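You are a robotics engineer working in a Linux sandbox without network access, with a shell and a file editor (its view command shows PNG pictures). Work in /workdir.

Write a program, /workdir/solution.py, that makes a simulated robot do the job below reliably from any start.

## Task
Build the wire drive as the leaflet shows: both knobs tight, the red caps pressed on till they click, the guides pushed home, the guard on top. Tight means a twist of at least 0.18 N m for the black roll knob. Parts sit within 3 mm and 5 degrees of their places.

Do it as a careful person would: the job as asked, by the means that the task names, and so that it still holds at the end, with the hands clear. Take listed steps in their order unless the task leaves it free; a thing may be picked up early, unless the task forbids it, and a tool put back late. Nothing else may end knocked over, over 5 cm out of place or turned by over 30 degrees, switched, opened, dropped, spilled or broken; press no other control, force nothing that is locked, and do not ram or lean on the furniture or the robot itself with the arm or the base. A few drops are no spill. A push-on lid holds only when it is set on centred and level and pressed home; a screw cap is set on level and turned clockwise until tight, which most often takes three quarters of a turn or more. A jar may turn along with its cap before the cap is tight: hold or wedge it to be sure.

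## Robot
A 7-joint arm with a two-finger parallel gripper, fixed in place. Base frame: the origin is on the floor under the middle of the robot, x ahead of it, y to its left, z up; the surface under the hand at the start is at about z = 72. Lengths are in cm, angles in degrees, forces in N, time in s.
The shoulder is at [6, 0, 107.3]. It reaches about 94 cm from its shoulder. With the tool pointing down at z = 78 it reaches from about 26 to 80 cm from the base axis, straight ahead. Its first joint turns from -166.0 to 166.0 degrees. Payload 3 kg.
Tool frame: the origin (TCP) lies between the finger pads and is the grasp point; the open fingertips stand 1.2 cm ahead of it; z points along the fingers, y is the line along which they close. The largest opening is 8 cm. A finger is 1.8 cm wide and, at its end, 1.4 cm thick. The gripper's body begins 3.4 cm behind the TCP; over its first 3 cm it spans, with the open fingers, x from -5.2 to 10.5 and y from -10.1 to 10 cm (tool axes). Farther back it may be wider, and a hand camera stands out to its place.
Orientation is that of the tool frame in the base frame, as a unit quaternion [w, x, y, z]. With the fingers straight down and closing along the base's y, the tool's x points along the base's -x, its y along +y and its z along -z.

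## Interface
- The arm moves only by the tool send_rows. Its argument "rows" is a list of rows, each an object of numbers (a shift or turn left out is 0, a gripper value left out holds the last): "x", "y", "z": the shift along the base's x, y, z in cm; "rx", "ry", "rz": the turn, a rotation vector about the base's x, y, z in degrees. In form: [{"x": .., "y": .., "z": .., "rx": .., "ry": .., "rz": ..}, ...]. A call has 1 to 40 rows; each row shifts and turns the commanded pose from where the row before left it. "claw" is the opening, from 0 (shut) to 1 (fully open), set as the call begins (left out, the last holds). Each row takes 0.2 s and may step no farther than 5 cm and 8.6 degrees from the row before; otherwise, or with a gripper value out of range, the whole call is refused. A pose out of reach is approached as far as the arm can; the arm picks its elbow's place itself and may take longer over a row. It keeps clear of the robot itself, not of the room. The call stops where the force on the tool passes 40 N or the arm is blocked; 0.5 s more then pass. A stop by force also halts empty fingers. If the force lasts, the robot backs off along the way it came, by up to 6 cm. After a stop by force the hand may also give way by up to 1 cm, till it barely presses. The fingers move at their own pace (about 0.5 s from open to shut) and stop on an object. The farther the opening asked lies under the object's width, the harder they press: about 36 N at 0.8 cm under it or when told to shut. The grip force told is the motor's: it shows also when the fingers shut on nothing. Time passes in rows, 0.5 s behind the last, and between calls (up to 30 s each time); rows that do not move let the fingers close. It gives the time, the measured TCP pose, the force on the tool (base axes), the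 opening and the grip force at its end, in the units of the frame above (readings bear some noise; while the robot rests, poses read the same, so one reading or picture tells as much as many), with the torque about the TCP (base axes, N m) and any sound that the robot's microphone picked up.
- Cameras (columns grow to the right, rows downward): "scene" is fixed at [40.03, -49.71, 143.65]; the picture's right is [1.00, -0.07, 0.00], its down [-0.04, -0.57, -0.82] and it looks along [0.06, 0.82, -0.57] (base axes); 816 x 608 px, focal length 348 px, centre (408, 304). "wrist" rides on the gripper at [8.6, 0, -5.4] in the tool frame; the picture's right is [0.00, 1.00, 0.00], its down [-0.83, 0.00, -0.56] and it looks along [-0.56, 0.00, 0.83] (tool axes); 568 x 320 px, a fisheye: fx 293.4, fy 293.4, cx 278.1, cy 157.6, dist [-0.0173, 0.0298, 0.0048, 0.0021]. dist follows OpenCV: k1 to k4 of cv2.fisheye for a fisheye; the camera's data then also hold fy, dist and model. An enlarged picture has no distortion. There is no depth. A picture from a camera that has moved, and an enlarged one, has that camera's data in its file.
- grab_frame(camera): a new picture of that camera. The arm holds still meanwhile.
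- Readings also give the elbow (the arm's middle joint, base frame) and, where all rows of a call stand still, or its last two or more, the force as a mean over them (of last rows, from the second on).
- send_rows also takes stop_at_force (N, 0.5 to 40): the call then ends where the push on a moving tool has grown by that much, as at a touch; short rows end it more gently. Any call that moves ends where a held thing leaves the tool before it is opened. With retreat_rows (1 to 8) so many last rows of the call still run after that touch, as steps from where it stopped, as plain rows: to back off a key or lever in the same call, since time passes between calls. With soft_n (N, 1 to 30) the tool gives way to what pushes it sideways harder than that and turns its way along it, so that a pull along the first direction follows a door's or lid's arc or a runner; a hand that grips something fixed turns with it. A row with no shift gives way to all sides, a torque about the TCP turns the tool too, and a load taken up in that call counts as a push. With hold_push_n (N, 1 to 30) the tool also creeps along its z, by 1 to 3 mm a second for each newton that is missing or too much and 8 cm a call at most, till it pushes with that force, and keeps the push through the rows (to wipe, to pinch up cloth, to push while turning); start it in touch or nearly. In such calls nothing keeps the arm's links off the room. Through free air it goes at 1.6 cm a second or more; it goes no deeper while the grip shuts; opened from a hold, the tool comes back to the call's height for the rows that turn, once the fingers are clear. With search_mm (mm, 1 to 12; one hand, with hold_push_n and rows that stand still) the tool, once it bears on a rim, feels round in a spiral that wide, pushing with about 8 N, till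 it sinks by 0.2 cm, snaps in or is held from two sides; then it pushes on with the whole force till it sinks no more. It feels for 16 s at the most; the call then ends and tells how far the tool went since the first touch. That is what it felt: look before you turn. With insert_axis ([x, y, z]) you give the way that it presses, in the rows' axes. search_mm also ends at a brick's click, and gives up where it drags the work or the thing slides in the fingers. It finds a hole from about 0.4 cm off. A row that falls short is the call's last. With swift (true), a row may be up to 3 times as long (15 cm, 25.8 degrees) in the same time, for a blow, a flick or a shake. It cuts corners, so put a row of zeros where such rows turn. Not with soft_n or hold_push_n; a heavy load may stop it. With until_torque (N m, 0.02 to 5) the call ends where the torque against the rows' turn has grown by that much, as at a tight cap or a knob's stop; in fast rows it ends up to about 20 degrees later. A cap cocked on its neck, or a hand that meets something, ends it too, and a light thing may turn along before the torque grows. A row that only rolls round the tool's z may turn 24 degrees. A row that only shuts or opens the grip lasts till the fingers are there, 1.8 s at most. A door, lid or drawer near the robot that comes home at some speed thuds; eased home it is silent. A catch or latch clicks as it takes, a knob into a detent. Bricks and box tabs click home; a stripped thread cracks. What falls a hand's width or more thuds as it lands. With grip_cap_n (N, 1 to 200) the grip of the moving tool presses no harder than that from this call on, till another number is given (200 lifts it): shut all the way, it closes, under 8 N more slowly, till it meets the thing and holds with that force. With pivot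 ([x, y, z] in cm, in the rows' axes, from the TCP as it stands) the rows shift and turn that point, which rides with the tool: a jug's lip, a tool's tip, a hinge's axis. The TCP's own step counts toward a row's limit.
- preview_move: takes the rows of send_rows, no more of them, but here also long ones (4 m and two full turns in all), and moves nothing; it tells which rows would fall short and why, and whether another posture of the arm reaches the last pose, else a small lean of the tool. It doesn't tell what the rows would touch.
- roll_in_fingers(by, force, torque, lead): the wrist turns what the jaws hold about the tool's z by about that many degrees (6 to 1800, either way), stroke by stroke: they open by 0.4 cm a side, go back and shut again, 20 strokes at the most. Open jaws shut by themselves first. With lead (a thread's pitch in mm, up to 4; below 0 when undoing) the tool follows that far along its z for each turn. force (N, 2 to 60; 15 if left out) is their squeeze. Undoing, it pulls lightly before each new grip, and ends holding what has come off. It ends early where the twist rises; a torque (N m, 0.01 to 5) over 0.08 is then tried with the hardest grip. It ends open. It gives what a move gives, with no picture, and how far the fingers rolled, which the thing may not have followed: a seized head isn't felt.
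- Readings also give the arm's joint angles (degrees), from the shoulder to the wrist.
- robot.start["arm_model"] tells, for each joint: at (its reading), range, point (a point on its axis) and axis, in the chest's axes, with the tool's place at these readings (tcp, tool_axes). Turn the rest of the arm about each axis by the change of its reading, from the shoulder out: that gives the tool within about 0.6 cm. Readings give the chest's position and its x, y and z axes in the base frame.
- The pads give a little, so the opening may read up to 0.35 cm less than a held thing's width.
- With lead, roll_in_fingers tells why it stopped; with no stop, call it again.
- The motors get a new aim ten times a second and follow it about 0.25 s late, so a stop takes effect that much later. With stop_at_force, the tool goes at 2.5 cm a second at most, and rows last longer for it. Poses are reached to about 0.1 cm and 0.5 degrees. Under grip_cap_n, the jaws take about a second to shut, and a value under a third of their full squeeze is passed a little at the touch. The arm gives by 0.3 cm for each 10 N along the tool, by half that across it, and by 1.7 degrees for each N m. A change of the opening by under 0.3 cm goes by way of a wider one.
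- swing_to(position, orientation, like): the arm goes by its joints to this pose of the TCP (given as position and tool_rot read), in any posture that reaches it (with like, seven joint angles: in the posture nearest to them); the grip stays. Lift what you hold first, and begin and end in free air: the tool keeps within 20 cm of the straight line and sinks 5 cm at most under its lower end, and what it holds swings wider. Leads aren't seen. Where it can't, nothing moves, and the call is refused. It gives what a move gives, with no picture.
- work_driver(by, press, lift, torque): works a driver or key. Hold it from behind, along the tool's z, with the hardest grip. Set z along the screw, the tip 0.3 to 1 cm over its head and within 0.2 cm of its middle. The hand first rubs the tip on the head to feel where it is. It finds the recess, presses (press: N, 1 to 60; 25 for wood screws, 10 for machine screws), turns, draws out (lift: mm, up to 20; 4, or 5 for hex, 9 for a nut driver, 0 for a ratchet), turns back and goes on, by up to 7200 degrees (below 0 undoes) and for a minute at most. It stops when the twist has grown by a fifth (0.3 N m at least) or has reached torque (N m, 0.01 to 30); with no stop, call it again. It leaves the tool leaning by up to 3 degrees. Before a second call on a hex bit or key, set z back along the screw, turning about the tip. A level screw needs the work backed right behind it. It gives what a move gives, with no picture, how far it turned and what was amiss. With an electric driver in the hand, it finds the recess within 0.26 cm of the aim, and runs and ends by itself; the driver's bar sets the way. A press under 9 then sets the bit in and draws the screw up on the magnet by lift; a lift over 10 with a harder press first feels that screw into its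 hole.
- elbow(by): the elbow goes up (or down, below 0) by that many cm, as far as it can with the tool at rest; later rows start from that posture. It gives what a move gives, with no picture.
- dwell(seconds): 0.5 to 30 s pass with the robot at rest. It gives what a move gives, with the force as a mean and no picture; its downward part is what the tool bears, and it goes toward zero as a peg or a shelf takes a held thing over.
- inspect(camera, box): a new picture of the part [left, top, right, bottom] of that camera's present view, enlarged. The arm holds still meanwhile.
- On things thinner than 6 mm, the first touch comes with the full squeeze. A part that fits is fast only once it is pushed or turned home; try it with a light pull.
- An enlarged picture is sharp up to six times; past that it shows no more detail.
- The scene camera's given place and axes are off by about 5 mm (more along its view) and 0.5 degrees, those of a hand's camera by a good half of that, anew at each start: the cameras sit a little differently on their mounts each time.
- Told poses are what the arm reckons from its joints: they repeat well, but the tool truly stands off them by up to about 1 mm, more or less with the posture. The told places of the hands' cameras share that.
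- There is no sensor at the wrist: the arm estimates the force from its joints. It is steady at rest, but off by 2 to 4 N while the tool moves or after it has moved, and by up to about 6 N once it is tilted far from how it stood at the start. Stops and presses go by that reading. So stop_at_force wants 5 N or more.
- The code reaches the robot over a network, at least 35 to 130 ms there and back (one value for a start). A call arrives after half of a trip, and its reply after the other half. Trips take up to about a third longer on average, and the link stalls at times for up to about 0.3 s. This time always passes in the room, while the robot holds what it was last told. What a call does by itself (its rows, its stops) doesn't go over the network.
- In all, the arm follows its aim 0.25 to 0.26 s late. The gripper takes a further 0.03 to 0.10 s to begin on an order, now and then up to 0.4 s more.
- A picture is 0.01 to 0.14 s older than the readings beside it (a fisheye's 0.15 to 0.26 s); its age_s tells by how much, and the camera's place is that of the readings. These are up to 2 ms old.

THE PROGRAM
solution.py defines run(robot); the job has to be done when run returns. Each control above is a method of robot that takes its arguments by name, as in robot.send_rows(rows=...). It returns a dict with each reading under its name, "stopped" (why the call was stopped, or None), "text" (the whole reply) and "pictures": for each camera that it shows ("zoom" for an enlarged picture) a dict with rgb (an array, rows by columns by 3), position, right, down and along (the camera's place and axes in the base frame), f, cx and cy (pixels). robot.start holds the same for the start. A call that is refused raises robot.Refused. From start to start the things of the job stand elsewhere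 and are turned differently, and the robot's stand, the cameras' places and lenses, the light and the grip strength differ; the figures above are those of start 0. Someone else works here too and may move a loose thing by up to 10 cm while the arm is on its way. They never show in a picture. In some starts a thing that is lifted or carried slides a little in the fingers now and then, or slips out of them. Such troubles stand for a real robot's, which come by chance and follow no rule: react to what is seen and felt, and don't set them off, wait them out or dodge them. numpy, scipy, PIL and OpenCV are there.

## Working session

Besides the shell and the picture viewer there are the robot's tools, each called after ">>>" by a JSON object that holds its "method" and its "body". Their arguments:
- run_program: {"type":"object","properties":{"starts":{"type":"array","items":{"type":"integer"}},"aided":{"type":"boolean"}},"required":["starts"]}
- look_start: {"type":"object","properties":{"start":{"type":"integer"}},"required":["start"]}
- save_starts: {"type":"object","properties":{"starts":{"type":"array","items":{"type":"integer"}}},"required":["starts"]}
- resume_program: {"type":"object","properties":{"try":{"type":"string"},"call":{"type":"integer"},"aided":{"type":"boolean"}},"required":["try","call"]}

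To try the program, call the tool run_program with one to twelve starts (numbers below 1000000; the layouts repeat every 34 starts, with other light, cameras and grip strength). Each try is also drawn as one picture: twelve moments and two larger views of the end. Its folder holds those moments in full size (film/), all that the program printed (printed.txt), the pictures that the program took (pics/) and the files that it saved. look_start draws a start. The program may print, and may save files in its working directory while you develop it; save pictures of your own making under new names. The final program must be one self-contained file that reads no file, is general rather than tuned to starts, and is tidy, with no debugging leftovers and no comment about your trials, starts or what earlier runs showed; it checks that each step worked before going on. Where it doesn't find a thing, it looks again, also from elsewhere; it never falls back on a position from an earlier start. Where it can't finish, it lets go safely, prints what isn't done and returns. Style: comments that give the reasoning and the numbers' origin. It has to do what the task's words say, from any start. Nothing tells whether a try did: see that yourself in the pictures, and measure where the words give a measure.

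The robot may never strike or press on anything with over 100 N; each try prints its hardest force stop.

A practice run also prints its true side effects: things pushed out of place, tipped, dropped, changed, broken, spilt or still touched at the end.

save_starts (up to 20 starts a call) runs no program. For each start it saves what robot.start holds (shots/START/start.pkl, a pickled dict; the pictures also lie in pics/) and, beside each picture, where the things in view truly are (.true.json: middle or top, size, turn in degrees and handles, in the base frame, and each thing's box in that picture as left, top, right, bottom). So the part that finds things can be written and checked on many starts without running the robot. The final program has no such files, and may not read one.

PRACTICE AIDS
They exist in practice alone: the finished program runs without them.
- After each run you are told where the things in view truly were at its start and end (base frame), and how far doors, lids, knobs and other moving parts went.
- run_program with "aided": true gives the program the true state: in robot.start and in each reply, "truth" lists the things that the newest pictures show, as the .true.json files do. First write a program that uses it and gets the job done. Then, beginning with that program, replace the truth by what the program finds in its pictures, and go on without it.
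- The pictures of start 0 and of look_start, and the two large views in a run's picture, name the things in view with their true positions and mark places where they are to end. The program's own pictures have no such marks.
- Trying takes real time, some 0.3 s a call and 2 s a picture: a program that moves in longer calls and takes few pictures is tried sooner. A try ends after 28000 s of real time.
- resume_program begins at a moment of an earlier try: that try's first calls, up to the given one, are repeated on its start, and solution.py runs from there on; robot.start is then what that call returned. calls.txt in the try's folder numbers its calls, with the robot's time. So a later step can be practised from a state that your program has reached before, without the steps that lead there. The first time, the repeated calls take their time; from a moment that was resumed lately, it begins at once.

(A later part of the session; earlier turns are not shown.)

```bash
cd /workdir && cat src/55_plan.py
```

```text
# ---------------------------------------------------------------------------
# Planning: where the hand fits
# ---------------------------------------------------------------------------

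TABLE_TOP = box((-300, 300), (-300, 300), (TABLE - 5, TABLE), 1000)
PICK_PLAY, RELEASE_PLAY = 0.9, 0.35      # how much wider than the part the jaws open
PUSH_PLAY = 0.45                         # between a part and the fingers that come down to push it
LOOK_HEIGHT = 5.0                        # of the last look above a grasp
MOST_LEAN = 53                           # beyond this the palm meets the table
PAD_MIDDLE = 0.38                        # along the tool's z
FAR = 77                                 # from the shoulder; out there the hand must lean, and few poses fit
DETOUR = 30                              # a cost above that of any direct way


class Bench:
    """What is known to be on the table."""

    def __init__(self):
        self.table = None       # a frame along the table, half-way between the boards
        self.housing = None
        self.boards = Solid()
        self.leaflet = Solid()
        self.bin = Solid()
        self.clutter = np.zeros((0, 3))     # columns: x, y, top
        self.loose = []         # parts as last seen; some may turn out to be none
        self.done = []          # seats that hold their parts

    def fitted(self, colour=None):
        return union(seat.solid for seat in self.done if colour in (None, seat.kind.colour)).placed(self.housing)

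    @property
    def drive(self):
        return HOUSING.solid.placed(self.housing) + self.fitted()

    @property
    def drive_shape(self):
        """The housing with its fitted parts. Of those only the rolls sit true enough to lend it their edges."""
        rolls = [seat for seat in self.done if seat.kind in (DRIVE_ROLL, PRESSURE_ROLL)]
        return Shape([HOUSING.edges] + [moved_edges(seat.pose, seat.kind.shape.edges) for seat in rolls],
                     HOUSING.walls, [HOUSING.body] + [seat.solid for seat in self.done])

    def wanted(self, kind):
        return sum(seat.kind is kind and seat not in self.done for seat in SEATS)

    def likeliest(self, kind):
        return sorted((part for part in self.loose if part.kind is kind), key=lambda part: -part.score)

    def believed(self):
        return [part for kind in LOOSE_KINDS + [GUARD] for i, part in enumerate(self.likeliest(kind))
                if i < self.wanted(kind) or part.score > 0.7]

    def obstacles(self, but=None):
        """All that the hand has to keep off. Of the part that it is about to take, that is only the guard's plate."""
        spared = Solid(but.solid.pieces[:1]) if but and but.kind is GUARD else Solid()
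        parts = union(part.solid for part in self.believed() if part is not but)
        return self.boards + self.drive + self.leaflet + self.bin + parts + spared

    def note(self, found, overrule):
        """Takes in new sightings. Of two at one place it keeps the surer, or with `overrule` the new one."""
        for new in found:
            rivals = [old for old in self.loose if np.linalg.norm(old.pose.p - new.pose.p) < 1.6]
            if overrule or all(old.score < new.score for old in rivals):
                self.loose = [old for old in self.loose if old not in rivals] + [new]


class Relief:
    """The heights of the things on the table, as maps in which their outlines have grown by several margins.
    What clears such a map also has a free way straight up."""
    CELL = 0.1
    MARGINS = 0.1, 0.2, 0.3, 0.6, 1.2

    def __init__(self, solid, columns):
        extent = np.vstack([solid.wire, columns])
        self.corner = extent[:, :2].min(0) - 2
        heights = np.full(self.cells(extent.max(0) + 2), TABLE, np.float32)
        np.maximum.at(heights, tuple(self.cells(columns).T), columns[:, 2])
        heights = cv2.dilate(heights, disc(0.7 / self.CELL))
        for planes, wire in solid.pieces:
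            cells = self.cells(wire)
            low, high = cells.min(0), cells.max(0) + 1
            covered = np.zeros(high - low, np.uint8)
            cv2.fillConvexPoly(covered, cv2.convexHull((cells - low)[:, ::-1].astype(np.int32)), 1)
            cells = np.argwhere(covered) + low
            roofs = planes[planes[:, 2] > 0.1]
            tops = -((self.corner + self.CELL * cells) @ roofs[:, :2].T + roofs[:, 3]) / roofs[:, 2]
            heights[tuple(cells.T)] = np.maximum(heights[tuple(cells.T)], tops.min(1))
        self.maps = {margin: cv2.dilate(heights, disc(round(margin / self.CELL))) for margin in self.MARGINS}
        self.size = np.array(heights.shape)

    def cells(self, points):
        return ((points[..., :2] - self.corner) / self.CELL + 0.5).astype(int)

    def headroom(self, points, *margins):
        """For each margin, the least height above the things of each set of points."""
        cells = np.clip(self.cells(points), 0, self.size - 1)
        index = cells[..., 0] * self.size[1] + cells[..., 1]
        return np.array([(points[..., 2] - self.maps[margin].take(index)).min(-1) for margin in margins])


@dataclass(eq=False)
class Hold:
    """A part in the fingers: its pose in the tool frame and its width there."""
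    kind: Kind
    pose: Pose
    width: float
    setbacks: int = 0

    @property
    def solid(self):
        return self.kind.shape.solid.placed(self.pose)

    @property
    def key(self):
        """Alike for holds that differ only by a spin that doesn't change the part."""
        spin = heading(self.pose.R[1]) % self.kind.period if self.kind.period >= 60 else 0
        return (*np.round(self.pose.p, 1), *np.round(self.pose.axis * 20), round(spin / 5), self.width)


@dataclass(eq=False)
class Plan:
    """A pose for the tool, and the hold with which it takes or lets go there."""
    cost: float
    tool: Pose = None
    hold: Hold = None

    def __lt__(self, other):
        return self.cost < other.cost

    def __bool__(self):
        return bool(np.isfinite(self.cost))

    @property
    def part(self):
        return self.tool * self.hold.pose


class Planner:
    """Chooses poses of the hand that are within reach and clear of the things around.
    Its methods rate whole arrays of poses; an infinite cost rules a pose out."""

    def __init__(self, arm, obstacles, clutter=np.zeros((0, 3)), shunned=()):
        self.arm, self.obstacles, self.relief = arm, obstacles + TABLE_TOP, Relief(obstacles, clutter)
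        self.shunned = shunned      # poses of the hand that have proved to be of no use

    def effort(self, poses, *shifts):
        """A small cost for leaning and for turning the wrist towards its limits. The arm has to
        reach each pose with its wrist clear, and also the pose moved by each of the shifts."""
        ok, wrist, roll = self.arm.joints.solve(poses)
        for shift in shifts:
            ok &= self.arm.joints.solve(poses.shifted(shift))[0]
        lean, cant = angle_between(poses.axis, -EZ), abs(poses.R[:, 2, 1])
        ok &= (lean < MOST_LEAN) & (cant < 0.4)
        room = np.zeros(len(ok))
        if ok.any():
            room[ok] = np.min([self.obstacles.distance(points[ok]) for points in wrist], 0) - Kinematics.WRIST
        costs = lean_cost(lean) + 8 * cant + abs(roll) / 450 + np.maximum(0, abs(roll) - 130) / 10
        return np.where(room > 0.8, costs + np.maximum(0, 2.8 - room), np.inf)

    def crowding(self, poses, costs, opening, lifts=np.zeros(1)):
        """Adds a cost for coming near things, with a column for each of the lifts."""
        costs, fit = np.add.outer(costs, 0 * lifts), np.isfinite(costs)
        room = np.vstack([self.relief.headroom(poses[fit](finger_skin(opening)), 0.1, 0.2, 0.3, 0.6),
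                          self.relief.headroom(poses[fit](PALM_SKIN), 0.3, 0.6, 1.2)])
        needs = np.array([0.08, 0.08, 0.08, 0.08, 0.2, 0.3, 0.8])[:, None, None]
        prices = np.array([np.inf, 2.0, 1.0, 0.3, np.inf, 0.8, 0.3])[:, None, None]
        costs[fit] += np.where(room[..., None] + lifts < needs, prices, 0).sum(0)
        return costs

    def hidden(self, points, poses):
        """The share of the points that the camera would not see from each pose."""
        points = points[self.relief.headroom(points[:, None], 0.1)[0] > 0]
        sights = poses(self.arm.lens.eye)[:, None, None] - points[:, None]
        rays = points[:, None] + np.linspace(0.02, 1, 40)[:, None] * sights
        return (self.relief.headroom(rays, 0.1)[0] < 0).sum(1) / max(1, len(points))

    def viewpoint(self, point, distances, yaw, pitches=(0, 15, -15, 30, -30)):
        """A pose from which the camera looks freely at the point, its yaw near the one asked."""
        distance, pitch, aside = grid(distances, pitches, np.arange(-180, 180, 30)).T
        R = tool_axes(yaw + aside, pitch)
        poses = Pose(point - (R @ self.arm.lens.camera(np.outer(distance, EZ))[..., None])[..., 0], R)
        costs = self.effort(poses) - lean_cost(abs(pitch))
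        costs += (distance - distances[0]) / 4 + abs(pitch - pitches[0]) / 15 + abs(aside) / 90
        costs += 12 * self.hidden(point + np.vstack([ring(r, 0.8, 8)[:, :3] for r in (1.0, 2.5)]), poses)
        hand = poses(np.vstack([PALM_SKIN, finger_skin(FULL_OPENING)]))
        costs[(self.relief.headroom(hand, 1.2)[0] < 1.5) | (hand[..., 2].min(1) < TABLE + 8)] = np.inf
        return Plan(costs.min(), poses[costs.argmin()])

    def route(self, goal, load, opening):
        """Corners of a low way to the goal: up, across in an arch, and down again. It is free for the
        fingers as they are, as they will be, and shut, as they are if their load slips out."""
        start, joints = self.arm.aim, self.arm.joints
        moving = np.vstack([PALM_SKIN, load] + [finger_skin(width) for width in {self.arm.opening, opening, 0}])

        def eased(pose):
            """The pose moved to a distance from the shoulder at which any lean is in reach."""
            radius = joints.radius(pose.p)
            return pose.shifted((pose.p - joints.shoulder) * [1, 1, 0] * (np.clip(radius, 48, 62) / radius - 1))

        middle = eased(self.arm.blend(eased(start), eased(goal), 0.5))
        options = []
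        for via in ([], [middle], [eased(start)], [eased(goal)], [eased(start), middle, eased(goal)]):
            poses = stacked([start] + self.arm.path(start, [*via, goal], 1.5, 3))
            lifts = np.maximum(0, 1.2 - self.relief.headroom(poses(moving), 1.2)[0])
            rests = arch(lifts)
            corners = sorted(set(rests).union(*(np.flatnonzero(alike(poses, bend, 0.01, 0.1)) for bend in via)))
            poses = poses.shifted(np.outer(np.interp(np.arange(len(lifts)), rests, lifts[rests]), EZ))
            options.append(((~joints.solve(poses)[0]).sum(), len(options), [poses[i] for i in corners] + [goal]))
            if not options[-1][0]:
                break
        return min(options)[2]

    # Taking and putting

    def rate_grasps(self, kind, pose, tools, widths, cost=0.0):
        """Plans for those of the tool poses, with their widths across the jaws, that can take the part at its pose.
        Taking it with the pads' ends, or off their middle, leaves more room."""
        lifts = np.arange(0, 0.95, 0.15)
        aside, index = grid((0, -0.35, 0.35), np.arange(len(widths))).T
        tools, widths = tools[index.astype(int)], widths[index.astype(int)]
        tools = tools.shifted(aside[:, None] * tools.R[..., 0])
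        costs = cost + 6 * abs(aside) + self.effort(tools, EZ * LOOK_HEIGHT, EZ * 2 * LOOK_HEIGHT)
        for tool in self.shunned:
            costs[alike(tools, tool, 2.5, 25)] = np.inf
        for width in set(widths):
            table = self.crowding(tools, np.where(widths == width, costs, np.inf), width + PICK_PLAY, lifts)
            table[PAD_MIDDLE - np.outer(tools.axis[:, 2], lifts) > 1.15] = np.inf
            # Lifted with their line aslant, the jaws would shove the part before they hold it.
            table += 2.5 * lifts ** 2 + 2 * (width - kind.width) + 10 * np.outer(abs(tools.R[:, 2, 1]), lifts)
            # Shutting, the fingers must not catch on what the part lies on.
            fit = np.isfinite(table).any(1)
            room = self.relief.headroom(tools[fit](finger_skin(width)), 0.1)[0]
            unseen = self.hidden(pose(0.7 * kind.outline[::6]) + EZ * 0.6, tools[fit].shifted(EZ * LOOK_HEIGHT))
            table[fit] += np.where(room[:, None] + lifts < 0.08, np.inf, 3 * unseen[:, None])
            for i, j in np.argwhere(np.isfinite(table)):
                tool = tools[i].shifted(EZ * lifts[j])
                held = tool.inverse() * pose
                yield Plan(table[i, j], tool, Hold(kind, Pose(held.p * [1, 0, 1], held.R), width))

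    def grasps(self, part):
        """The ways to take a part with the jaws closing square across its axis."""
        kind = part.kind
        far = self.arm.joints.radius(part.pose.p) > FAR
        spins = np.arange(0, 360, {BLOCK: 90, DRIVE_ROLL: 5}.get(kind, 5 if far else 10))
        spin, pitch = grid(spins, np.arange(-175, 181, 2.5 if far or kind in GUIDES else 5)).T
        R = tool_axes(spin, pitch)
        widths = np.where((kind is BLOCK) & (spin % 180 > 0), 2 * BLOCK_SPANS[0][1], kind.width)
        for pose in [part.pose, part.pose * Pose(R=about(EX, 180))][:1 + kind.reversible]:
            for rank, grip in enumerate(kind.grips):
                if not kind.reversible or pose.axis[2] > -0.3:
                    tools = pose * Pose(EZ * grip - PAD_MIDDLE * R[..., 2], R)
                    yield from self.rate_grasps(kind, pose, tools, widths, 0.6 * rank)

    def pinches(self, part):
        """Makeshift ways to take it from any side, good enough to bring it out of a corner."""
        R = tool_axes(*grid(np.arange(0, 360, 10), np.arange(-50, 51, 5)).T)
        for along in (0, -0.35, 0.35):
            point = part.pose(EZ * along * part.kind.half_height)
            widths = np.ceil(8 * abs((part.solid.wire - point) @ R[..., 1].T).max(0)) / 4
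            yield from self.rate_grasps(part.kind, part.pose, Pose(point - PAD_MIDDLE * R[..., 2], R), widths)

    def pick(self, part, seat, housing):
        """The grasp from which the part goes best into its seat. Failing that, one from which it can
        be put down upright, or on its side, to be taken anew; each such step down costs a DETOUR."""
        rank = 0
        for ways, tilts in ((self.grasps, [None, *part.kind.rests]), (self.pinches, part.kind.rests)):
            grasps = sorted(ways(part))
            for tilt in tilts:
                best, known = Plan(np.inf), {}
                for grasp in grasps:
                    if grasp.cost > best.cost - 0.3:
                        break
                    hold, key = grasp.hold, grasp.hold.key
                    if key not in known:
                        known[key] = (self.seating(hold, seat, housing, 0.1).cost if tilt is None
                                      else self.leans(hold, tilt)[0].min())
                    best = min(best, Plan(grasp.cost + known[key], grasp.tool, hold))
                if best:
                    return Plan(best.cost + DETOUR * rank, best.tool, best.hold)
                rank += 1
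        return Plan(np.inf)

    def pushing(self, part, way, length):
        """The best pose from which the shut fingers push the part that far, with one of their four flat sides."""
        wire, across = part.solid.wire, np.cross(EZ, way)
        side, pitch, aside = grid(range(0, 360, 90), range(-30, 31, 10), (0, -0.4, 0.4)).T
        R = tool_axes(heading(way) + side, pitch)
        skin = Pose(np.zeros((len(R), 3)), R)(finger_skin(0))
        height = wire[:, 2].min() + 0.2 - skin[..., 2].min(1)
        front = np.where(skin[..., 2] + height[:, None] < wire[:, 2].max() + 0.3, skin @ way, -np.inf).max(1)
        ahead = (wire @ way).min() - PUSH_PLAY - front
        sideways = (part.pose.p - 1.2 * R[..., 2]) @ across + aside
        tools = Pose(np.c_[ahead, sideways, height] @ [way, across, EZ], R)
        costs = self.effort(tools, EZ * LOOK_HEIGHT, way * length) + 2 * abs(aside)
        for tool in self.shunned:
            costs[alike(tools, tool, 1.0, 25)] = np.inf
        stations = np.linspace(0, length + PUSH_PLAY, 8)
        costs = np.max([self.crowding(tools.shifted(way * along), costs, 0)[:, 0] for along in stations], 0)
        room = self.relief.headroom(part.pose(0.7 * part.kind.outline) + np.outer(stations, way)[:, None], 0.1)[0]
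        return Plan(costs.min() if room.min() > min(0, room[0]) - 0.1 else np.inf, tools[costs.argmin()])

    def dislodging(self, part, seat, bench):
        """A short push after which a cornered part can be taken: the plan for it, and the part's shift."""
        best, shift = Plan(np.inf), None
        for length in (2.5, 5, 8):
            for way in about(EZ, bench.table.yaw + np.arange(0, 360, 22.5)) @ EX:
                push, moved = self.pushing(part, way, length), Part(part.kind, part.pose.shifted(way * length))
                # It keeps off the table's near edge.
                if push and bench.table.local(moved.pose.p)[1] > min(-14, bench.table.local(part.pose.p)[1] - 0.5):
                    push.cost += length / 2 + self.pick(moved, seat, bench.housing).cost
                    best, shift = (push, way * length) if push < best else (best, shift)
            if best.cost < DETOUR:
                break
        return best, shift

    def seating(self, hold, seat, housing, doubt=0.0):
        """The best pose of the hand for letting go of the part in its seat, with room for that doubt about the hold."""
        kind, goal = hold.kind, housing * seat.pose
        # A knob has to sit on the wrist's own axis to be screwed on; the others may be a little askew.
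        if kind not in (*GUIDES, GUARD) and angle_between(hold.pose.axis, -EZ) > (4 if kind is KNOB else 26):
            return Plan(np.inf)
        tools = spun(goal, np.arange(0, 360, kind.period if kind.period >= 60 else 2.5)) * hold.pose.inverse()
        entry = (seat.run + 0.4 + doubt) * goal.axis
        drops, opening = np.linspace(0, seat.drop, 7), hold.width + RELEASE_PLAY
        costs = self.effort(tools, entry, entry + EZ * LOOK_HEIGHT)
        if kind is KNOB:        # the first stroke should be a long one, for the thread to catch
            costs += np.maximum(0, self.arm.joints.solve(tools)[2] + 70) / 40
        if kind in GUIDES:
            # The palm passes the posts only leaning outwards. Where the arm is too short
            # for that, the guide is put in part of the way.
            costs = np.hstack([self.crowding(tools.shifted((drop - doubt) * goal.axis), costs, opening)
                               for drop in drops]) + 4 * drops ** 0.5
        else:
            costs = self.crowding(tools, costs, opening, drops)
        costs += 2 * drops
        i, j = np.unravel_index(costs.argmin(), costs.shape)
        return Plan(costs[i, j], tools[i].shifted(goal.axis * drops[j]), hold)

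    def pressing(self, seat, housing, run):
        """The best pose and opening of the empty hand in which, coming from `run` out, it touches the part's
        outer end once that is home: with its tips, astride the shaft if there is one, or a guide with their side."""
        home = housing * seat.pose
        if seat.kind in GUIDES:
            R = tool_axes(*grid(housing.yaw + np.array([0, 180]), np.arange(-30, 31, 2)).T)
            touch = 0.7 * R[..., 2] - np.outer(0.9 + 0.6 * abs(R[..., 2] @ home.axis), home.axis)
        else:
            R = tool_axes(np.arange(0, 360, 5))
            touch = 1.2 * R[..., 2]
        tools = Pose(home(EZ * seat.kind.half_height) - touch, R)
        opening = 1.8 if seat.kind in (WASHER, DRIVE_ROLL, PRESSURE_ROLL) else 0.0
        costs = self.effort(tools, run * home.axis, run * home.axis + EZ * LOOK_HEIGHT)
        costs = self.crowding(tools.shifted(0.1 * home.axis), costs, opening)[:, 0]
        costs += abs(wrap(tool_yaw(R) - tool_yaw(self.arm.aim.R))) / 90
        return Plan(costs.min(), tools[costs.argmin()]), opening

    def sweep(self, tool):
        """How far the upright hand can turn about itself from this pose: clockwise (below 0) and back."""
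        limits = []
        for sign in (-1, 1):
            angles = sign * np.arange(0, 300, 5)
            tools = level(np.tile(tool.p, (len(angles), 1)), angles) * Pose(R=tool.R)
            free = self.relief.headroom(tools(PALM_SKIN), 0.6)[0] > 0.2
            free &= sign * (angles - self.arm.joints.solve(tool)[2]) < 140
            limits.append(angles[max(0, np.argmin(free) - 1)])
        return limits

    def leans(self, hold, tilt):
        """Costs and poses of the hand that put the part on a bare table at the origin, to settle at that tilt."""
        tools = Pose(np.zeros((35, 3)), tool_axes(0, np.arange(-51, 52, 3)))
        lowest = [tools(points)[..., 2].min(1) for points in (hold.solid.wire, finger_skin(0), PALM.wire)]
        height = np.max([0.08 - lowest[0], 0.15 - lowest[1], 0.3 - lowest[2]], 0)
        fall = height + lowest[0]
        off = abs(angle_between((tools * hold.pose).axis, EZ) - tilt) / hold.kind.steady
        costs = 4 * off ** 2 + 6 * fall + lean_cost(angle_between(tools.axis, -EZ))
        shifts = np.outer(height, EZ) - tools(hold.pose.p) * [1, 1, 0]
        return np.where((off <= 1) & (fall < 0.4), costs, np.inf), tools.shifted(shifts)

    def clearings(self, table):
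        """Flat, free spots on the table and the boards, the roomiest first."""
        spots = table(grid(np.arange(-30, 30.1, 1.5), np.arange(-12, 15.1, 1.5), [0]))
        spots[:, 2] -= self.relief.headroom(spots[:, None], 0.1)[0]

        def rises(radius, margin):
            return -self.relief.headroom((spots[:, None] + ring(radius, 0, 24)[:, :3])[:, :, None], margin)[0]

        unevenness = abs(np.hstack([rises(radius, 0.3) for radius in (0.7, 1.4, 2.1)])).max(1)
        flat = (spots[:, 2] < BOARD_TOP + 0.1) & (unevenness < 0.05)
        crowded = sum(np.clip(rises(radius, 1.2).max(1) / radius, 0, 1) for radius in (2.4, 4, 6, 9))
        costs = crowded + abs(self.arm.joints.radius(spots) - 56) / 16
        chosen = []
        for spot in spots[flat][np.argsort(costs[flat])]:
            if all(np.linalg.norm(spot - other) > 4 for other in chosen):
                chosen.append(spot)
        return np.array(chosen[:12]).reshape(-1, 3)

    def restings(self, hold, tilt, table):
        """Plans for putting the part down at that tilt, the best first; one for each spot and quarter turn."""
        costs, tools = self.leans(hold, tilt)
        lean, spots = tools[costs.argmin()], self.clearings(table)
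        if not np.isfinite(costs.min()) or not len(spots):
            return []
        spot, yaw = grid(np.arange(len(spots)), np.arange(0, 360, 15)).T
        tools = level(spots[spot], yaw) * lean
        costs = self.effort(tools, EZ * LOOK_HEIGHT, EZ * 2 * LOOK_HEIGHT) + 0.15 * spot
        costs = self.crowding(tools, costs, hold.width + 2 * PICK_PLAY).reshape(-1, 6)
        best = [Plan(row.min(), tools[6 * i + row.argmin()], hold) for i, row in enumerate(costs)]
        return sorted(filter(None, best))


def lean_cost(angle):
    return angle / 50 + (angle / 45) ** 2


def arch(heights):
    """The indices at which a string stretched over the heights rests on them."""
    corners = [0]
    while corners[-1] < len(heights) - 1:
        rest = heights[corners[-1] + 1:] - heights[corners[-1]]
        slopes = rest / np.arange(1, len(rest) + 1)
        corners.append(len(heights) - 1 - int(np.argmax(slopes[::-1] > slopes.max() - 0.02)))
    return corners
```

```bash
cd /workdir && cat src/70_build.py
```

```text
# ---------------------------------------------------------------------------
# Handling parts
# ---------------------------------------------------------------------------

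class Handler(Scout):
    """Takes parts and puts them down."""

    def fit_hold(self, view, tilts):
        """The held part's best pose near one of the tilts about the jaws' line, and how well it fits."""
        kind, before, ticks = self.hold.kind, self.hold.pose, np.arange(-0.8, 0.81, 0.08)
        shifts, guesses = grid(ticks, [0], ticks), []
        for tilt in tilts:
            pose = Pose(EZ * PAD_MIDDLE, turn(EY * tilt)) * before.shifted(-EZ * PAD_MIDDLE)
            rating = rate_shifts(kind.shape, pose, view, shifts, 0.05) - 0.04 * np.linalg.norm(shifts, axis=1)
            guesses.append((rating.max(), pose.shifted(shifts[rating.argmax()])))
        starts = [before] + [pose for _, pose in sorted(guesses, key=lambda guess: -guess[0])[:2]]
        spread = [0.2, 0.02, 0.2, 0.5, 4, 0.5 if kind in (BLOCK, *GUIDES) else 5]
        fits = [fit(kind.shape, spun(start, spin), [view], spread, [0.15, 0.1, 0.06, 0.04, 0.03])
                for start in starts for spin in ((0, 15, 30) if kind is KNOB else (0,))]
        # Seen end on, a part shows few edges and fits them well, so a change of tilt has to pay for itself.
        return max(fits, key=lambda found: found[1] - 0.008 * min(25, angle_between(found[0].axis, before.axis)))

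    def measure_hold(self, view):
        """Finds how the part really sits between the pads, which leave it free along x and z and about y."""
        hold, view = self.hold, view.within(self.arm.pose)
        for tilts in (range(-16, 17, 8), range(-90, 91, 6)):
            pose, agreement = self.fit_hold(view, tilts)
            if agreement > 0.4:
                pose = matched(hold.pose, pose, hold.kind)
                hold.pose = steadied(hold.pose, pose, view.eye) if hold.kind is BLOCK else pose
                break
        return agreement

    def choose(self, seat):
        """A part for the seat that has just been seen, the grasp for it, and the planner that found that."""
        bench, blocked = self.bench, []
        for _ in range(6):
            parts = [part for part in bench.likeliest(seat.kind) if part not in blocked]
            if not parts or blocked and len(blocked) == bench.wanted(seat.kind):
                break
            part = self.visit(parts[0])
            if part is None:
                continue
            # The clutter's outline and height are upper bounds. They are eased if they leave no way.
            for ease in (0, 1, 3):
                planner = self.planner(part, ease)
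                grasp = planner.pick(part, seat, bench.housing)
                if grasp:
                    return planner, part, grasp
            if part.score < SURE or not self.dislodge(part, seat):
                blocked.append(part)
        self.shunned = []
        self.survey()
        raise Setback("the hand cannot get at it" if blocked else "it was not found")

    def descend(self, grasp, height, **options):
        """Feels its way down to that height above a grasp."""
        if self.approach(grasp.shifted(EZ * height), **options) > 0.3:
            self.shunned.append(grasp)
            raise Setback("the fingers met something")

    def dislodge(self, part, seat):
        """Pushes a part out of a corner where the jaws have no room. False if there is no way to."""
        push, shift = self.planner(part).dislodging(part, seat, self.bench)
        if push:
            self.travel(self.planner(), push.tool.shifted(EZ * LOOK_HEIGHT), 0.0)
            self.descend(push.tool, 0)
            self.approach(push.tool.shifted(shift + PUSH_PLAY * unit(shift)), force=6)
            part.pose = part.pose.shifted(self.arm.pose.p - push.tool.p - PUSH_PLAY * unit(shift))
            self.go(self.arm.aim.shifted(-PUSH_PLAY * unit(shift)))
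            self.go(self.arm.aim.shifted(EZ * LOOK_HEIGHT), step=2)
        return bool(push)

    def take(self, planner, part, grasp):
        arm, hold = self.arm, grasp.hold
        above = grasp.tool.shifted(EZ * 2 * LOOK_HEIGHT)
        self.travel(planner, above, hold.width + PICK_PLAY)
        self.descend(grasp.tool, LOOK_HEIGHT, settle=1)
        seen = self.look_at(part)
        if seen is None:
            raise Setback("it is no longer there")
        pose = matched(part.pose, seen.pose, part.kind) * part.pose.inverse() * grasp.tool
        self.descend(pose, LOOK_HEIGHT - 1.2)
        self.descend(pose, 0)
        hold.pose = hold.pose.shifted(arm.pose.local(pose.p) * [1, 0, 1])       # the jaws centre it along y
        if not part.kind.narrowest - 0.4 < arm.set_opening(0) < hold.width + 0.4:
            arm.set_opening(hold.width + PICK_PLAY)
            self.shunned += [pose] * (self.setbacks > 0)        # a single miss may be chance
            raise Setback("the fingers missed it")
        hold.width = min(hold.width, arm.opening + 0.2)
        self.hold, self.shunned = hold, []
        self.bench.loose.remove(part)
        self.go(arm.aim.shifted(EZ * 2), step=1.0)
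        self.go(above, settle=1)
        self.measure_hold(arm.picture(arm.pose(hold.pose.p), part.kind.reach + 1))

    def release(self):
        self.arm.set_opening(self.hold.width + RELEASE_PLAY)
        self.hold = None

    def let_go(self):
        """Frees the fingers of whatever they hold, however it sits, just above a free spot."""
        arm, kind = self.arm, self.hold.kind
        if arm.opening > 0.2:
            self.hold = Hold(kind, self.hold.pose, arm.opening)
            planner = self.planner()
            spot = min(planner.clearings(self.bench.table)[:4], key=lambda spot: np.linalg.norm(spot - arm.pose.p))
            tools = Pose(np.tile(spot + EZ * 1.4, (24, 1)), tool_axes(np.arange(0, 360, 15)))
            tool = tools[planner.crowding(tools, planner.effort(tools), arm.opening + PICK_PLAY).argmin()]
            self.travel(planner, tool.shifted(EZ * LOOK_HEIGHT))
            self.approach(tool, force=6)
            arm.set_opening(arm.opening + PICK_PLAY)
        self.hold = None
        # It lies somewhere under the hand.
        self.bench.loose.append(Part(kind, Pose([*arm.pose.p[:2], BOARD_TOP]), 1.0))

    def put_down(self, planner, seat):
        """Sets the held part down where, and the way up, it can best be taken anew."""
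        arm, hold, best = self.arm, self.hold, Plan(np.inf)
        for rank, tilt in enumerate(hold.kind.rests):
            for plan in planner.restings(hold, tilt, self.bench.table)[:16]:
                if best.cost > DETOUR * rank + 10:
                    next_time = planner.pick(settled(plan, tilt), seat, self.bench.housing)
                    best = min(best, Plan(plan.cost + next_time.cost, plan.tool, hold))
            if best:
                break
        else:
            raise Setback("there is no place to put it down")
        above = best.tool.shifted(EZ * LOOK_HEIGHT)
        self.travel(planner, above)
        self.go(best.tool.shifted(EZ * 1.5))
        self.approach(best.tool, step=0.3)
        self.release()
        arm.set_opening(hold.width + 2 * PICK_PLAY)
        self.bench.loose.append(settled(best, tilt))
        self.go(above, step=2)


def steadied(old, new, eye):
    """The block mirrors what is round it, which blurs its size and so its distance. Unless it has plainly moved,
    the picture gives only the line of sight to its lower end, and its old place across the pads the rest."""
    R = old.R if angle_between(old.axis, new.axis) < 3 else new.R
    grip, tip = EZ * BLOCK.grips[0], -EZ * BLOCK.half_height
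    seen, expected = new(tip), old(grip) + R @ (tip - grip)
    if abs(seen[0] - expected[0]) > 0.45:
        return new
    return Pose(eye + (seen - eye) * (expected - eye)[0] / (seen - eye)[0] - R @ tip, R)


def settled(plan, tilt):
    """The part as it will lie once it is let go."""
    kind, pose = plan.hold.kind, plan.part
    axis = {0: EZ, 90: unit(pose.axis * [1, 1, 0]), 180: -EZ}[tilt]
    rest = Pose(pose.p, shortest_turn(pose.axis, axis) @ pose.R)
    was, now = (at(kind.shape.solid.wire)[:, 2].min() for at in (pose, rest))
    return Part(kind, rest.shifted(EZ * (was - now - 0.1)))
```

```bash
cd /workdir && cat src/60_look.py && cat src/40_survey.py && grep -n "def shrunk" -A14 src/*.py; ls runs/028_start237 | grep ck_ | tr '\n' ' '
```

```text
# ---------------------------------------------------------------------------
# Getting about and looking
# ---------------------------------------------------------------------------

class Setback(Exception):
    """An attempt has gone wrong in a way that a new one may mend."""


class Scout:
    """Moves the hand about the bench and keeps track of what is where."""

    def __init__(self, robot):
        self.arm = Arm(robot)
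        self.bench = Bench()
        self.white = None       # the table's colour in the wrist camera
        self.hold = None
        self.setbacks = 0       # in a row
        self.bumped = False     # whether the hand may have pushed the housing
        self.shunned = []       # poses of the hand in which it met something, or missed its part

    def planner(self, but=None, ease=0):
        return Planner(self.arm, self.bench.obstacles(but), shrunk(self.bench.clutter, ease), self.shunned)

    @property
    def slipped(self):
        """Whether the jaws no longer stand on the held part's width; the pads' give explains 0.35 cm."""
        return bool(self.hold) and abs(self.arm.opening - self.hold.width) > 0.45

    def check_grip(self):
        if self.slipped:
            raise Setback("it slipped in the fingers")

    def go(self, *goals, **options):
        """A move through free air."""
        arrived = self.arm.move(*goals, **options) and alike(self.arm.pose, goals[-1], 0.8, 4)
        self.check_grip()
        if not arrived:
            self.bumped = self.bench.housing is not None
            raise Setback("the hand did not get there")

    def travel(self, planner, goal, opening=None):
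        """Goes to the goal. The fingers take a new opening once the hand has risen clear."""
        if opening is None:
            load = self.hold.solid.wire if self.hold else np.zeros((0, 3))
            self.go(*planner.route(goal, load, self.arm.opening), settle=1)
        else:
            risen, *corners = planner.route(goal, np.zeros((0, 3)), opening)
            if risen.p[2] > self.arm.aim.p[2] + 0.6:
                self.go(risen)
            self.go(risen, *corners, settle=1, claw=opening / FULL_OPENING)

    def approach(self, goal, force=8, step=0.5, settle=0):
        """A slow move that ends at a touch. Gives how far it is from the goal."""
        self.arm.move(goal, step=step, settle=settle, stop_at_force=force)
        self.check_grip()
        return np.linalg.norm(goal.p - self.arm.pose.p)

    def face(self, planner, point, distances, yaw=None, **options):
        """Takes the camera to the best place at one of the distances from a point; after a setback, to another side."""
        yaw = (self.arm.joints.bearing(point) if yaw is None else yaw) + (0, 40, -40)[self.setbacks % 3]
        place = planner.viewpoint(point, distances, yaw, **options)
        if not place:
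            raise Setback("there is no place to look from")
        self.travel(planner, place.tool, None if self.hold else FULL_OPENING)

    def view_from(self, planner, point, radius, *where, **options):
        self.face(planner, point, *where, **options)
        return self.arm.picture(point, radius)

    def survey(self):
        """Finds everything in six pictures. The first time, it keeps above wherever the leaflet may stand."""
        bench, robot, first = self.bench, self.arm.robot, self.bench.housing is None
        if first:
            fixed_views = [View(robot.grab_frame(camera=name)["pictures"][name]) for name in ("scene", "wrist")]
            bench.table = find_table(fixed_views)
        unknown = Planner(self.arm, box((-45, 45), (-20, 45), (0, LEAFLET_HEIGHT), 5).placed(bench.table))
        planner = unknown if first else self.planner()
        spots = bench.table([(-22, -7, 0), (-22, 10, 0), (0, 10, 0), (0, -7, 0), (23, -7, 0), (23, 10, 0)])
        views = []
        for spot in spots:
            if not self.arm.calibrated:
                self.arm.calibrate()
            views += [self.view_from(planner, spot, 24, [37, 40, 44], bench.table.yaw + 90, pitches=(20, 10, 0, -10))]
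        if not self.arm.calibrated:
            raise Setback("the camera does not show the pads clearly")
        if first:
            self.find_furniture(fixed_views[0], views)
        else:
            self.find_boards(views)
        bench.loose = []
        if bench.wanted(GUARD):
            rails_middle = bench.table * Pose([BOARD_OFFSET, 7, BOARD_TOP - TABLE + 2.0])
            guard = find_guard(rails_middle, 14, range(0, 180, 4), views[4:], bench.drive)
            bench.loose += [guard] * (guard.score > SURE)
        bench.clutter = find_clutter(bench.table, views, self.white, bench.obstacles())
        for view in views:
            bench.note(self.sightings(view, on_drive=not first), overrule=False)
        # Parts that lie right beside the clutter were taken for some of it.
        parts = union(part.solid for part in bench.believed())
        bench.clutter = bench.clutter[parts.distance(bench.clutter * [1, 1, 0] + EZ * BOARD_TOP) > 1]

    def find_boards(self, views):
        """True if the survey's views show both boards. They stand loose, and may have been pushed."""
        raised, yaws = self.bench.table.shifted(EZ * (BOARD_TOP - TABLE)), range(-16, 17, 2)
        left, a = find_shape(ROLL_BOARD, raised * Pose(-EX * BOARD_OFFSET), 6, yaws, views[:2], play=0.01)
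        right, b = find_shape(GUARD_BOARD, raised * Pose(EX * BOARD_OFFSET), 6, yaws, views[4:], play=0.01)
        if min(a, b) > FAIR:
            self.bench.boards = ROLL_BOARD.solid.placed(left) + GUARD_BOARD.solid.placed(right)
        return min(a, b) > FAIR

    def find_furniture(self, scene, views):
        bench = self.bench
        self.white = table_colour(views)
        bench.table = table = find_table([scene] + views)
        leaflet, a = find_leaflet(table, [scene] + [views[i] for i in (1, 2, 5)])
        housing, b = find_shape(HOUSING, table.shifted(EZ * (PLATE_TOP - TABLE)), 14, range(0, 360, 6), views[2:3],
                                step=0.5)
        laundry, c = find_shape(BIN, table * Pose(EX * BIN_OFFSET), 7, range(-12, 13, 2), views[4:], play=0.01)
        if min(a, b, c) < FAIR or not self.find_boards(views):
            raise Setback("the boards, the leaflet, the bin and the housing were not all found")
        bench.leaflet, bench.bin, bench.housing = LEAFLET.solid.placed(leaflet), BIN.solid.placed(laundry), housing

    def finder(self, view):
        bench = self.bench
        guard = union(part.solid for part in bench.likeliest(GUARD))
        return Finder(view, self.white, TABLE_TOP + bench.boards + bench.drive, bench.leaflet + bench.bin + guard)

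    def sightings(self, view, on_drive):
        """The loose parts in a view. The drive is searched only on demand, as its own details pass for parts."""
        bench, finder = self.bench, self.finder(view)
        drive, fitted = bench.drive, bench.fitted()

        def possible(point):
            u, v, _ = bench.table.local(point)
            return abs(u) < 46 and -23 < v < 32 and (on_drive or drive.distance(point)[0] > 0.15)

        kinds = list(filter(bench.wanted, LOOSE_KINDS))
        maps = {name: finder.colours(name, bench.fitted(name)) for name in sorted({kind.colour for kind in kinds})}
        parts = [part for part in finder.parts(kinds, maps, bench.believed(), possible)
                 if fitted.distance(part.pose.p)[0] > 0.1 and bench.leaflet.distance(part.pose.p)[0] > 0]
        # The rims of the tray and the bin, the leaflet's margin and the drive's foot and edges look much like parts.
        for part in parts:
            u, v, _ = bench.table.local(part.pose.p)
            grey = part.kind.colour in ("black", "white")
            if abs(u) > 34.5 or abs(v) > 20.5 or grey and (drive + bench.leaflet).distance(part.solid.wire).min() < 0.5:
                part.score *= 0.75
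        return parts

    def update(self, view, on_drive=False):
        """Brings the list of loose parts up to date. One that the view should show and doesn't loses credit."""
        bench = self.bench
        for part in bench.loose:
            if part.kind is not GUARD and view.shows(part.pose(part.kind.outline) + EZ, bench.drive, 10).all():
                part.score /= 2
        bench.note(self.sightings(view, on_drive), overrule=True)
        bench.loose = [part for part in bench.loose if part.score > 0.15]

    def look_at(self, part):
        """The part as a picture from here shows it, if it is still about there."""
        kind = part.kind
        view = self.arm.picture(part.pose.p, max(4.0, kind.reach + 1))
        if kind is GUARD:
            found = find_guard(part.pose, 2.4, range(-9, 10, 3), [view], self.bench.drive)
            return found if found.score > SURE else None
        finder = self.finder(view)
        colours = finder.colours(kind.colour)
        found = [other for other in finder.track(part, colours) if other.score > 0.35
                 and angle_between(matched(part.pose, other.pose, kind).axis, part.pose.axis) < 20]
        if found:
            return max(found, key=lambda other: other.score)
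        # Half hidden, it can't be fitted. Its place stands if its colour is in whatever shows of it.
        spots = part.pose(0.7 * kind.outline)
        spots = spots[view.shows(spots + EZ * 0.3, finder.screens)]
        return part if len(spots) < 4 or sample(colours, view.pixels(spots[None])).mean() > 0.4 else None

    def visit(self, part):
        """Takes a close look at a part and its neighbours, and a wide one if it isn't there. Gives it as seen."""
        bench, point = self.bench, part.pose.p
        on_drive, planner = bench.drive.distance(point)[0] < 2.5, self.planner()
        bench.loose.remove(part)        # if the hand can't get there, a new survey has to find it again
        if part.kind is GUARD:
            view = self.view_from(planner, point, 20, [32, 37])
            found = find_guard(part.pose, 12, range(0, 180, 4), [view], bench.drive)
            bench.loose += [found] * (found.score > SURE)
        else:
            view = self.view_from(planner, point, 6.5, [19, 23, 28])
            bench.loose.append(part)
            self.update(view, on_drive)
        in_view = 17 if part.kind is GUARD else 2
        for seen in bench.likeliest(part.kind):
            if seen is not part and seen.score > 0.37 and np.linalg.norm(seen.pose.p - point) < in_view:
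                return seen
        bench.loose = [other for other in bench.loose if other is not part]
        if part.score > 0.2:
            self.update(self.view_from(self.planner(), point, 16, [31, 36]), on_drive)
        return None

    def measure_housing(self, view, screens, narrow):
        """Corrects the housing's pose, also after it has been pushed a little. True if the view shows it.
        A narrow view tells the distance poorly, so there the height stays as it was."""
        bench, shape = self.bench, self.bench.drive_shape
        ticks = np.arange(-0.48, 0.49, 0.08)
        shifts = grid(ticks, ticks, [0] if narrow else ticks[3:-3])
        pose = bench.housing.shifted(shifts[rate_shifts(shape, bench.housing, view, shifts, 0.05, screens).argmax()])
        spread = [0.2, 0.2, 0, 0, 0, 0.5] if narrow else [0.2, 0.2, 0.2, 0.15, 0.15, 0.5]
        reaches = [0.15, 0.1, 0.06, 0.04, 0.04]
        pose, agreement = fit(shape, pose, [view], spread, reaches, screens)
        if agreement < SURE:
            pose = find_shape(shape, bench.housing, 2.4, range(-12, 13, 2), [view], screens, step=0.2, play=0.01)[0]
            pose, agreement = fit(shape, pose, [view], spread, reaches, screens)
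        if agreement > FAIR:
            bench.housing = pose
        return agreement > FAIR

    def find_housing(self):
        """Looks for the housing from high above, for when it is no longer where it was."""
        bench = self.bench
        view = self.view_from(self.planner(), bench.housing.p, 20, [34, 38])
        pose, agreement = find_shape(bench.drive_shape, level([*bench.housing.p[:2], PLATE_TOP], bench.housing.yaw), 13,
                                     range(-90, 91, 5), [view], step=0.5)
        if agreement < 0.4:
            raise Setback("the housing is not to be seen")
        bench.housing = pose


# ---------------------------------------------------------------------------
# Finding the large things
# ---------------------------------------------------------------------------

BOARD_OFFSET = 22.0     # from the table's frame to either board
BIN_OFFSET = 47.0       # and to the bin
CLUTTER_HEIGHT = 4.5    # the stack of shirts is 3.9 cm high


def table_colour(views):
    """The table fills most of a picture's pale, bright part."""
    pixels = np.vstack([view.rgb[::4, ::4].reshape(-1, 3) for view in views]).astype(float)
    pale = pixels.min(1) > 0.65 * pixels.max(1)
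    return np.median(pixels[pale & (pixels.mean(1) >= np.median(pixels[pale].mean(1)))], 0)


def wood_map(view, white):
    """Takes in the amber guard, but not the yellow tray or the red cloth."""
    bright, red, yellow = tones(view, white)
    hue = ramp(yellow, 0.08, 0.2) * ramp(yellow, 1.1, 0.85) * ramp(red, 0.03, 0.12) * ramp(red - yellow, 0.2, 0.05)
    return hue * ramp(bright, 0.2, 0.3)


def find_table(views):
    """A frame between the two boards, x from the roll board to the guard board. It is sought
    in a plan of 1 cm cells, as the place with wood at both boards and none around them."""
    ticks, wood = np.arange(-110, 111), 0
    cells = grid(ticks, ticks, [BOARD_TOP])
    for view in views:
        pixels = view.pixels(cells).reshape(len(ticks), -1, 2)
        wood = np.maximum(wood, sample(np.float32(wood_map(view, table_colour([view]))), pixels) * view.inside(pixels))
    options, window = [], grid(np.arange(-38, 39), np.arange(-38, 39), [0]).reshape(77, 77, 3)
    for yaw in range(0, 360, 3):
        u, v, _ = np.moveaxis(abs(window @ about(EZ, yaw)), -1, 0)
        outside = np.maximum(abs(u - BOARD_OFFSET) - 8.5, v - 13.5)
        rating = cv2.filter2D(wood, -1, np.select([outside < 0, outside < 4], [1.0, -1.0]))
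        rating = np.where(abs(wrap(heading(cells) - yaw - 90)) < 60, rating.ravel(), -1)      # y points away
        options.append((rating.max(), yaw, cells[rating.argmax()]))
    _, yaw, middle = max(options, key=lambda option: option[0])
    return level([*middle[:2], TABLE], yaw)


def find_shape(shape, around, reach, yaws, views, screens=Solid(), step=0.4, play=0.2):
    """Finds a level thing by its edges, within reach of a pose and turned from it by about one
    of the yaws. `play` is the doubt about its height, with which that about its tilt grows."""
    ticks = np.arange(-reach, reach + 0.01, step)
    shifts, guesses = grid(ticks, ticks, [0]), []
    for yaw in yaws:
        pose = spun(around, yaw)
        rating = sum(rate_shifts(shape, pose, view, shifts, 0.4 * step, screens) for view in views)
        guesses.append((rating.max(), pose.shifted(shifts[rating.argmax()])))
    spread, reaches = [1, 1, play, 25 * play ** 2, 25 * play ** 2, 5], [1.5 * step, step, 0.3, 0.2, 0.12, 0.1]
    guesses.sort(key=lambda guess: -guess[0])
    return best_fit(fit(shape, pose, views, spread, reaches, screens) for _, pose in guesses[:5])


def find_guard(around, reach, yaws, views, screens):
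    """The guard may lie on its rails, on a board or on the table."""
    best = around, 0.0
    for height in (around.p[2], BOARD_TOP + 1.2, TABLE + 1.2):
        if best[1] < 0.6:
            flat = level([*around.p[:2], height], around.yaw)
            best = best_fit([best, find_shape(GUARD.shape, flat, reach, yaws, views, screens, play=0.45)])
    return Part(GUARD, *best)


def find_leaflet(table, views):
    """Its eleven drawings are darker than the paper between them; its ruled lines then give the exact place."""
    drawings = np.vstack([grid((-15, -5, 5, 15), (14, 23), [0]), grid((-15, -2.5, 12.5), [5.2], [0])])
    paper = np.vstack([grid((-20, -10, 0, 10, 20), (12, 16, 21, 25), [0]), grid((-20, -10, 5, 20), (3, 7), [0])])
    shifts, yaws = grid(np.arange(-25, 25), np.arange(13, 40, 0.7), [0]) @ table.R.T, np.arange(-30, 31, 3)
    ratings = np.zeros((len(yaws), len(shifts)))
    for view in views:
        shade = cv2.GaussianBlur(np.log(view.smooth.mean(2)), (0, 0), view.scale(table(EY * 25)))
        mask = np.float32(np.pad(1 - silhouette(view, view.hand)[1:-1, 1:-1], 1))
        for rating, yaw in zip(ratings, yaws):
            means, counts = [], []
            for spots in (paper, drawings):
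                pixels = view.shifted_pixels((spun(table, yaw) * SHEET)(spots), shifts)
                seen = sample(mask, pixels)
                means.append((sample(shade, pixels) * seen).sum(1) / (seen.sum(1) + 1e-6))
                counts.append(seen.mean(1))
            rating += np.minimum(means[0] - means[1], 0.3) * np.minimum(*counts)
    fits = []
    for _ in range(4):
        i, j = np.unravel_index(ratings.argmax(), ratings.shape)
        fits.append(find_shape(LEAFLET, spun(table, yaws[i]).shifted(shifts[j]), 3, range(-6, 7), views[1:], step=0.2))
        ratings[:, np.linalg.norm(shifts - shifts[j], axis=1) < 4] = -np.inf
    return best_fit(fits)


def find_clutter(table, views, white, known):
    """Columns (x, y, top) on a 1 cm grid over the other large things beside the boards: shirts, a tray,
    a cloth. A place is free if any picture shows table or wood behind it."""
    u, v = np.arange(-56, 57), np.arange(-24, 36)
    points = table(grid(u, v, [1.0]))
    taken = (known.distance(points) > 1.5) & (abs(grid(u, v)[:, 0]) > BOARD_OFFSET + 6)
    for view in views:
        bare = np.float32(np.maximum(wood_map(view, white), colour_map(view, "table", white)))
        taken &= ~view.shows(points, known) | (sample(bare, view.pixels(points[None]))[0] < 0.5)
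    large = cv2.morphologyEx(np.uint8(taken).reshape(len(u), -1), cv2.MORPH_OPEN, np.ones((5, 5), np.uint8))
    return points[cv2.dilate(large, disc(1)).ravel() > 0] + EZ * (CLUTTER_HEIGHT - 1)


def shrunk(columns, by):
    """The columns that lie so many cells inside the outline, and a little lower."""
    neighbours = cKDTree(columns[:, :2]).query_ball_point(columns[:, :2], by + 0.1, return_length=True)
    return columns[neighbours == neighbours.max(initial=0)] - EZ * by / 2
src/40_survey.py:107:def shrunk(columns, by):
src/40_survey.py-108-    """The columns that lie so many cells inside the outline, and a little lower."""
src/40_survey.py-109-    neighbours = cKDTree(columns[:, :2]).query_ball_point(columns[:, :2], by + 0.1, return_length=True)
src/40_survey.py-110-    return columns[neighbours == neighbours.max(initial=0)] - EZ * by / 2
ck_0_0.pkl ck_0_64h.pkl ck_10_775.pkl ck_10_806.pkl ck_10_866.pkl ck_10_928.pkl ck_10_988.pkl ck_1_79.pkl ck_1_97h.pkl ck_2_112.pkl ck_2_128h.pkl ck_2_141.pkl ck_3_159.pkl ck_3_179h.pkl ck_4_208.pkl ck_4_228h.pkl ck_5_244.pkl ck_5_260h.pkl ck_5_271.pkl ck_5_287h.pkl ck_6_425.pkl ck_6_444h.pkl ck_7_585.pkl ck_7_605h.pkl ck_7_616.pkl ck_7_633h.pkl ck_7_642.pkl ck_7_659h.pkl ck_7_668.pkl ck_7_685h.pkl ck_8_700.pkl ck_8_718h.pkl ck_9_733.pkl ck_9_750h.pkl ck_survey1.pkl ck_survey2.pkl ck_survey3.pkl ck_survey4.pkl ck_survey5.pkl ck_survey6.pkl 
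```

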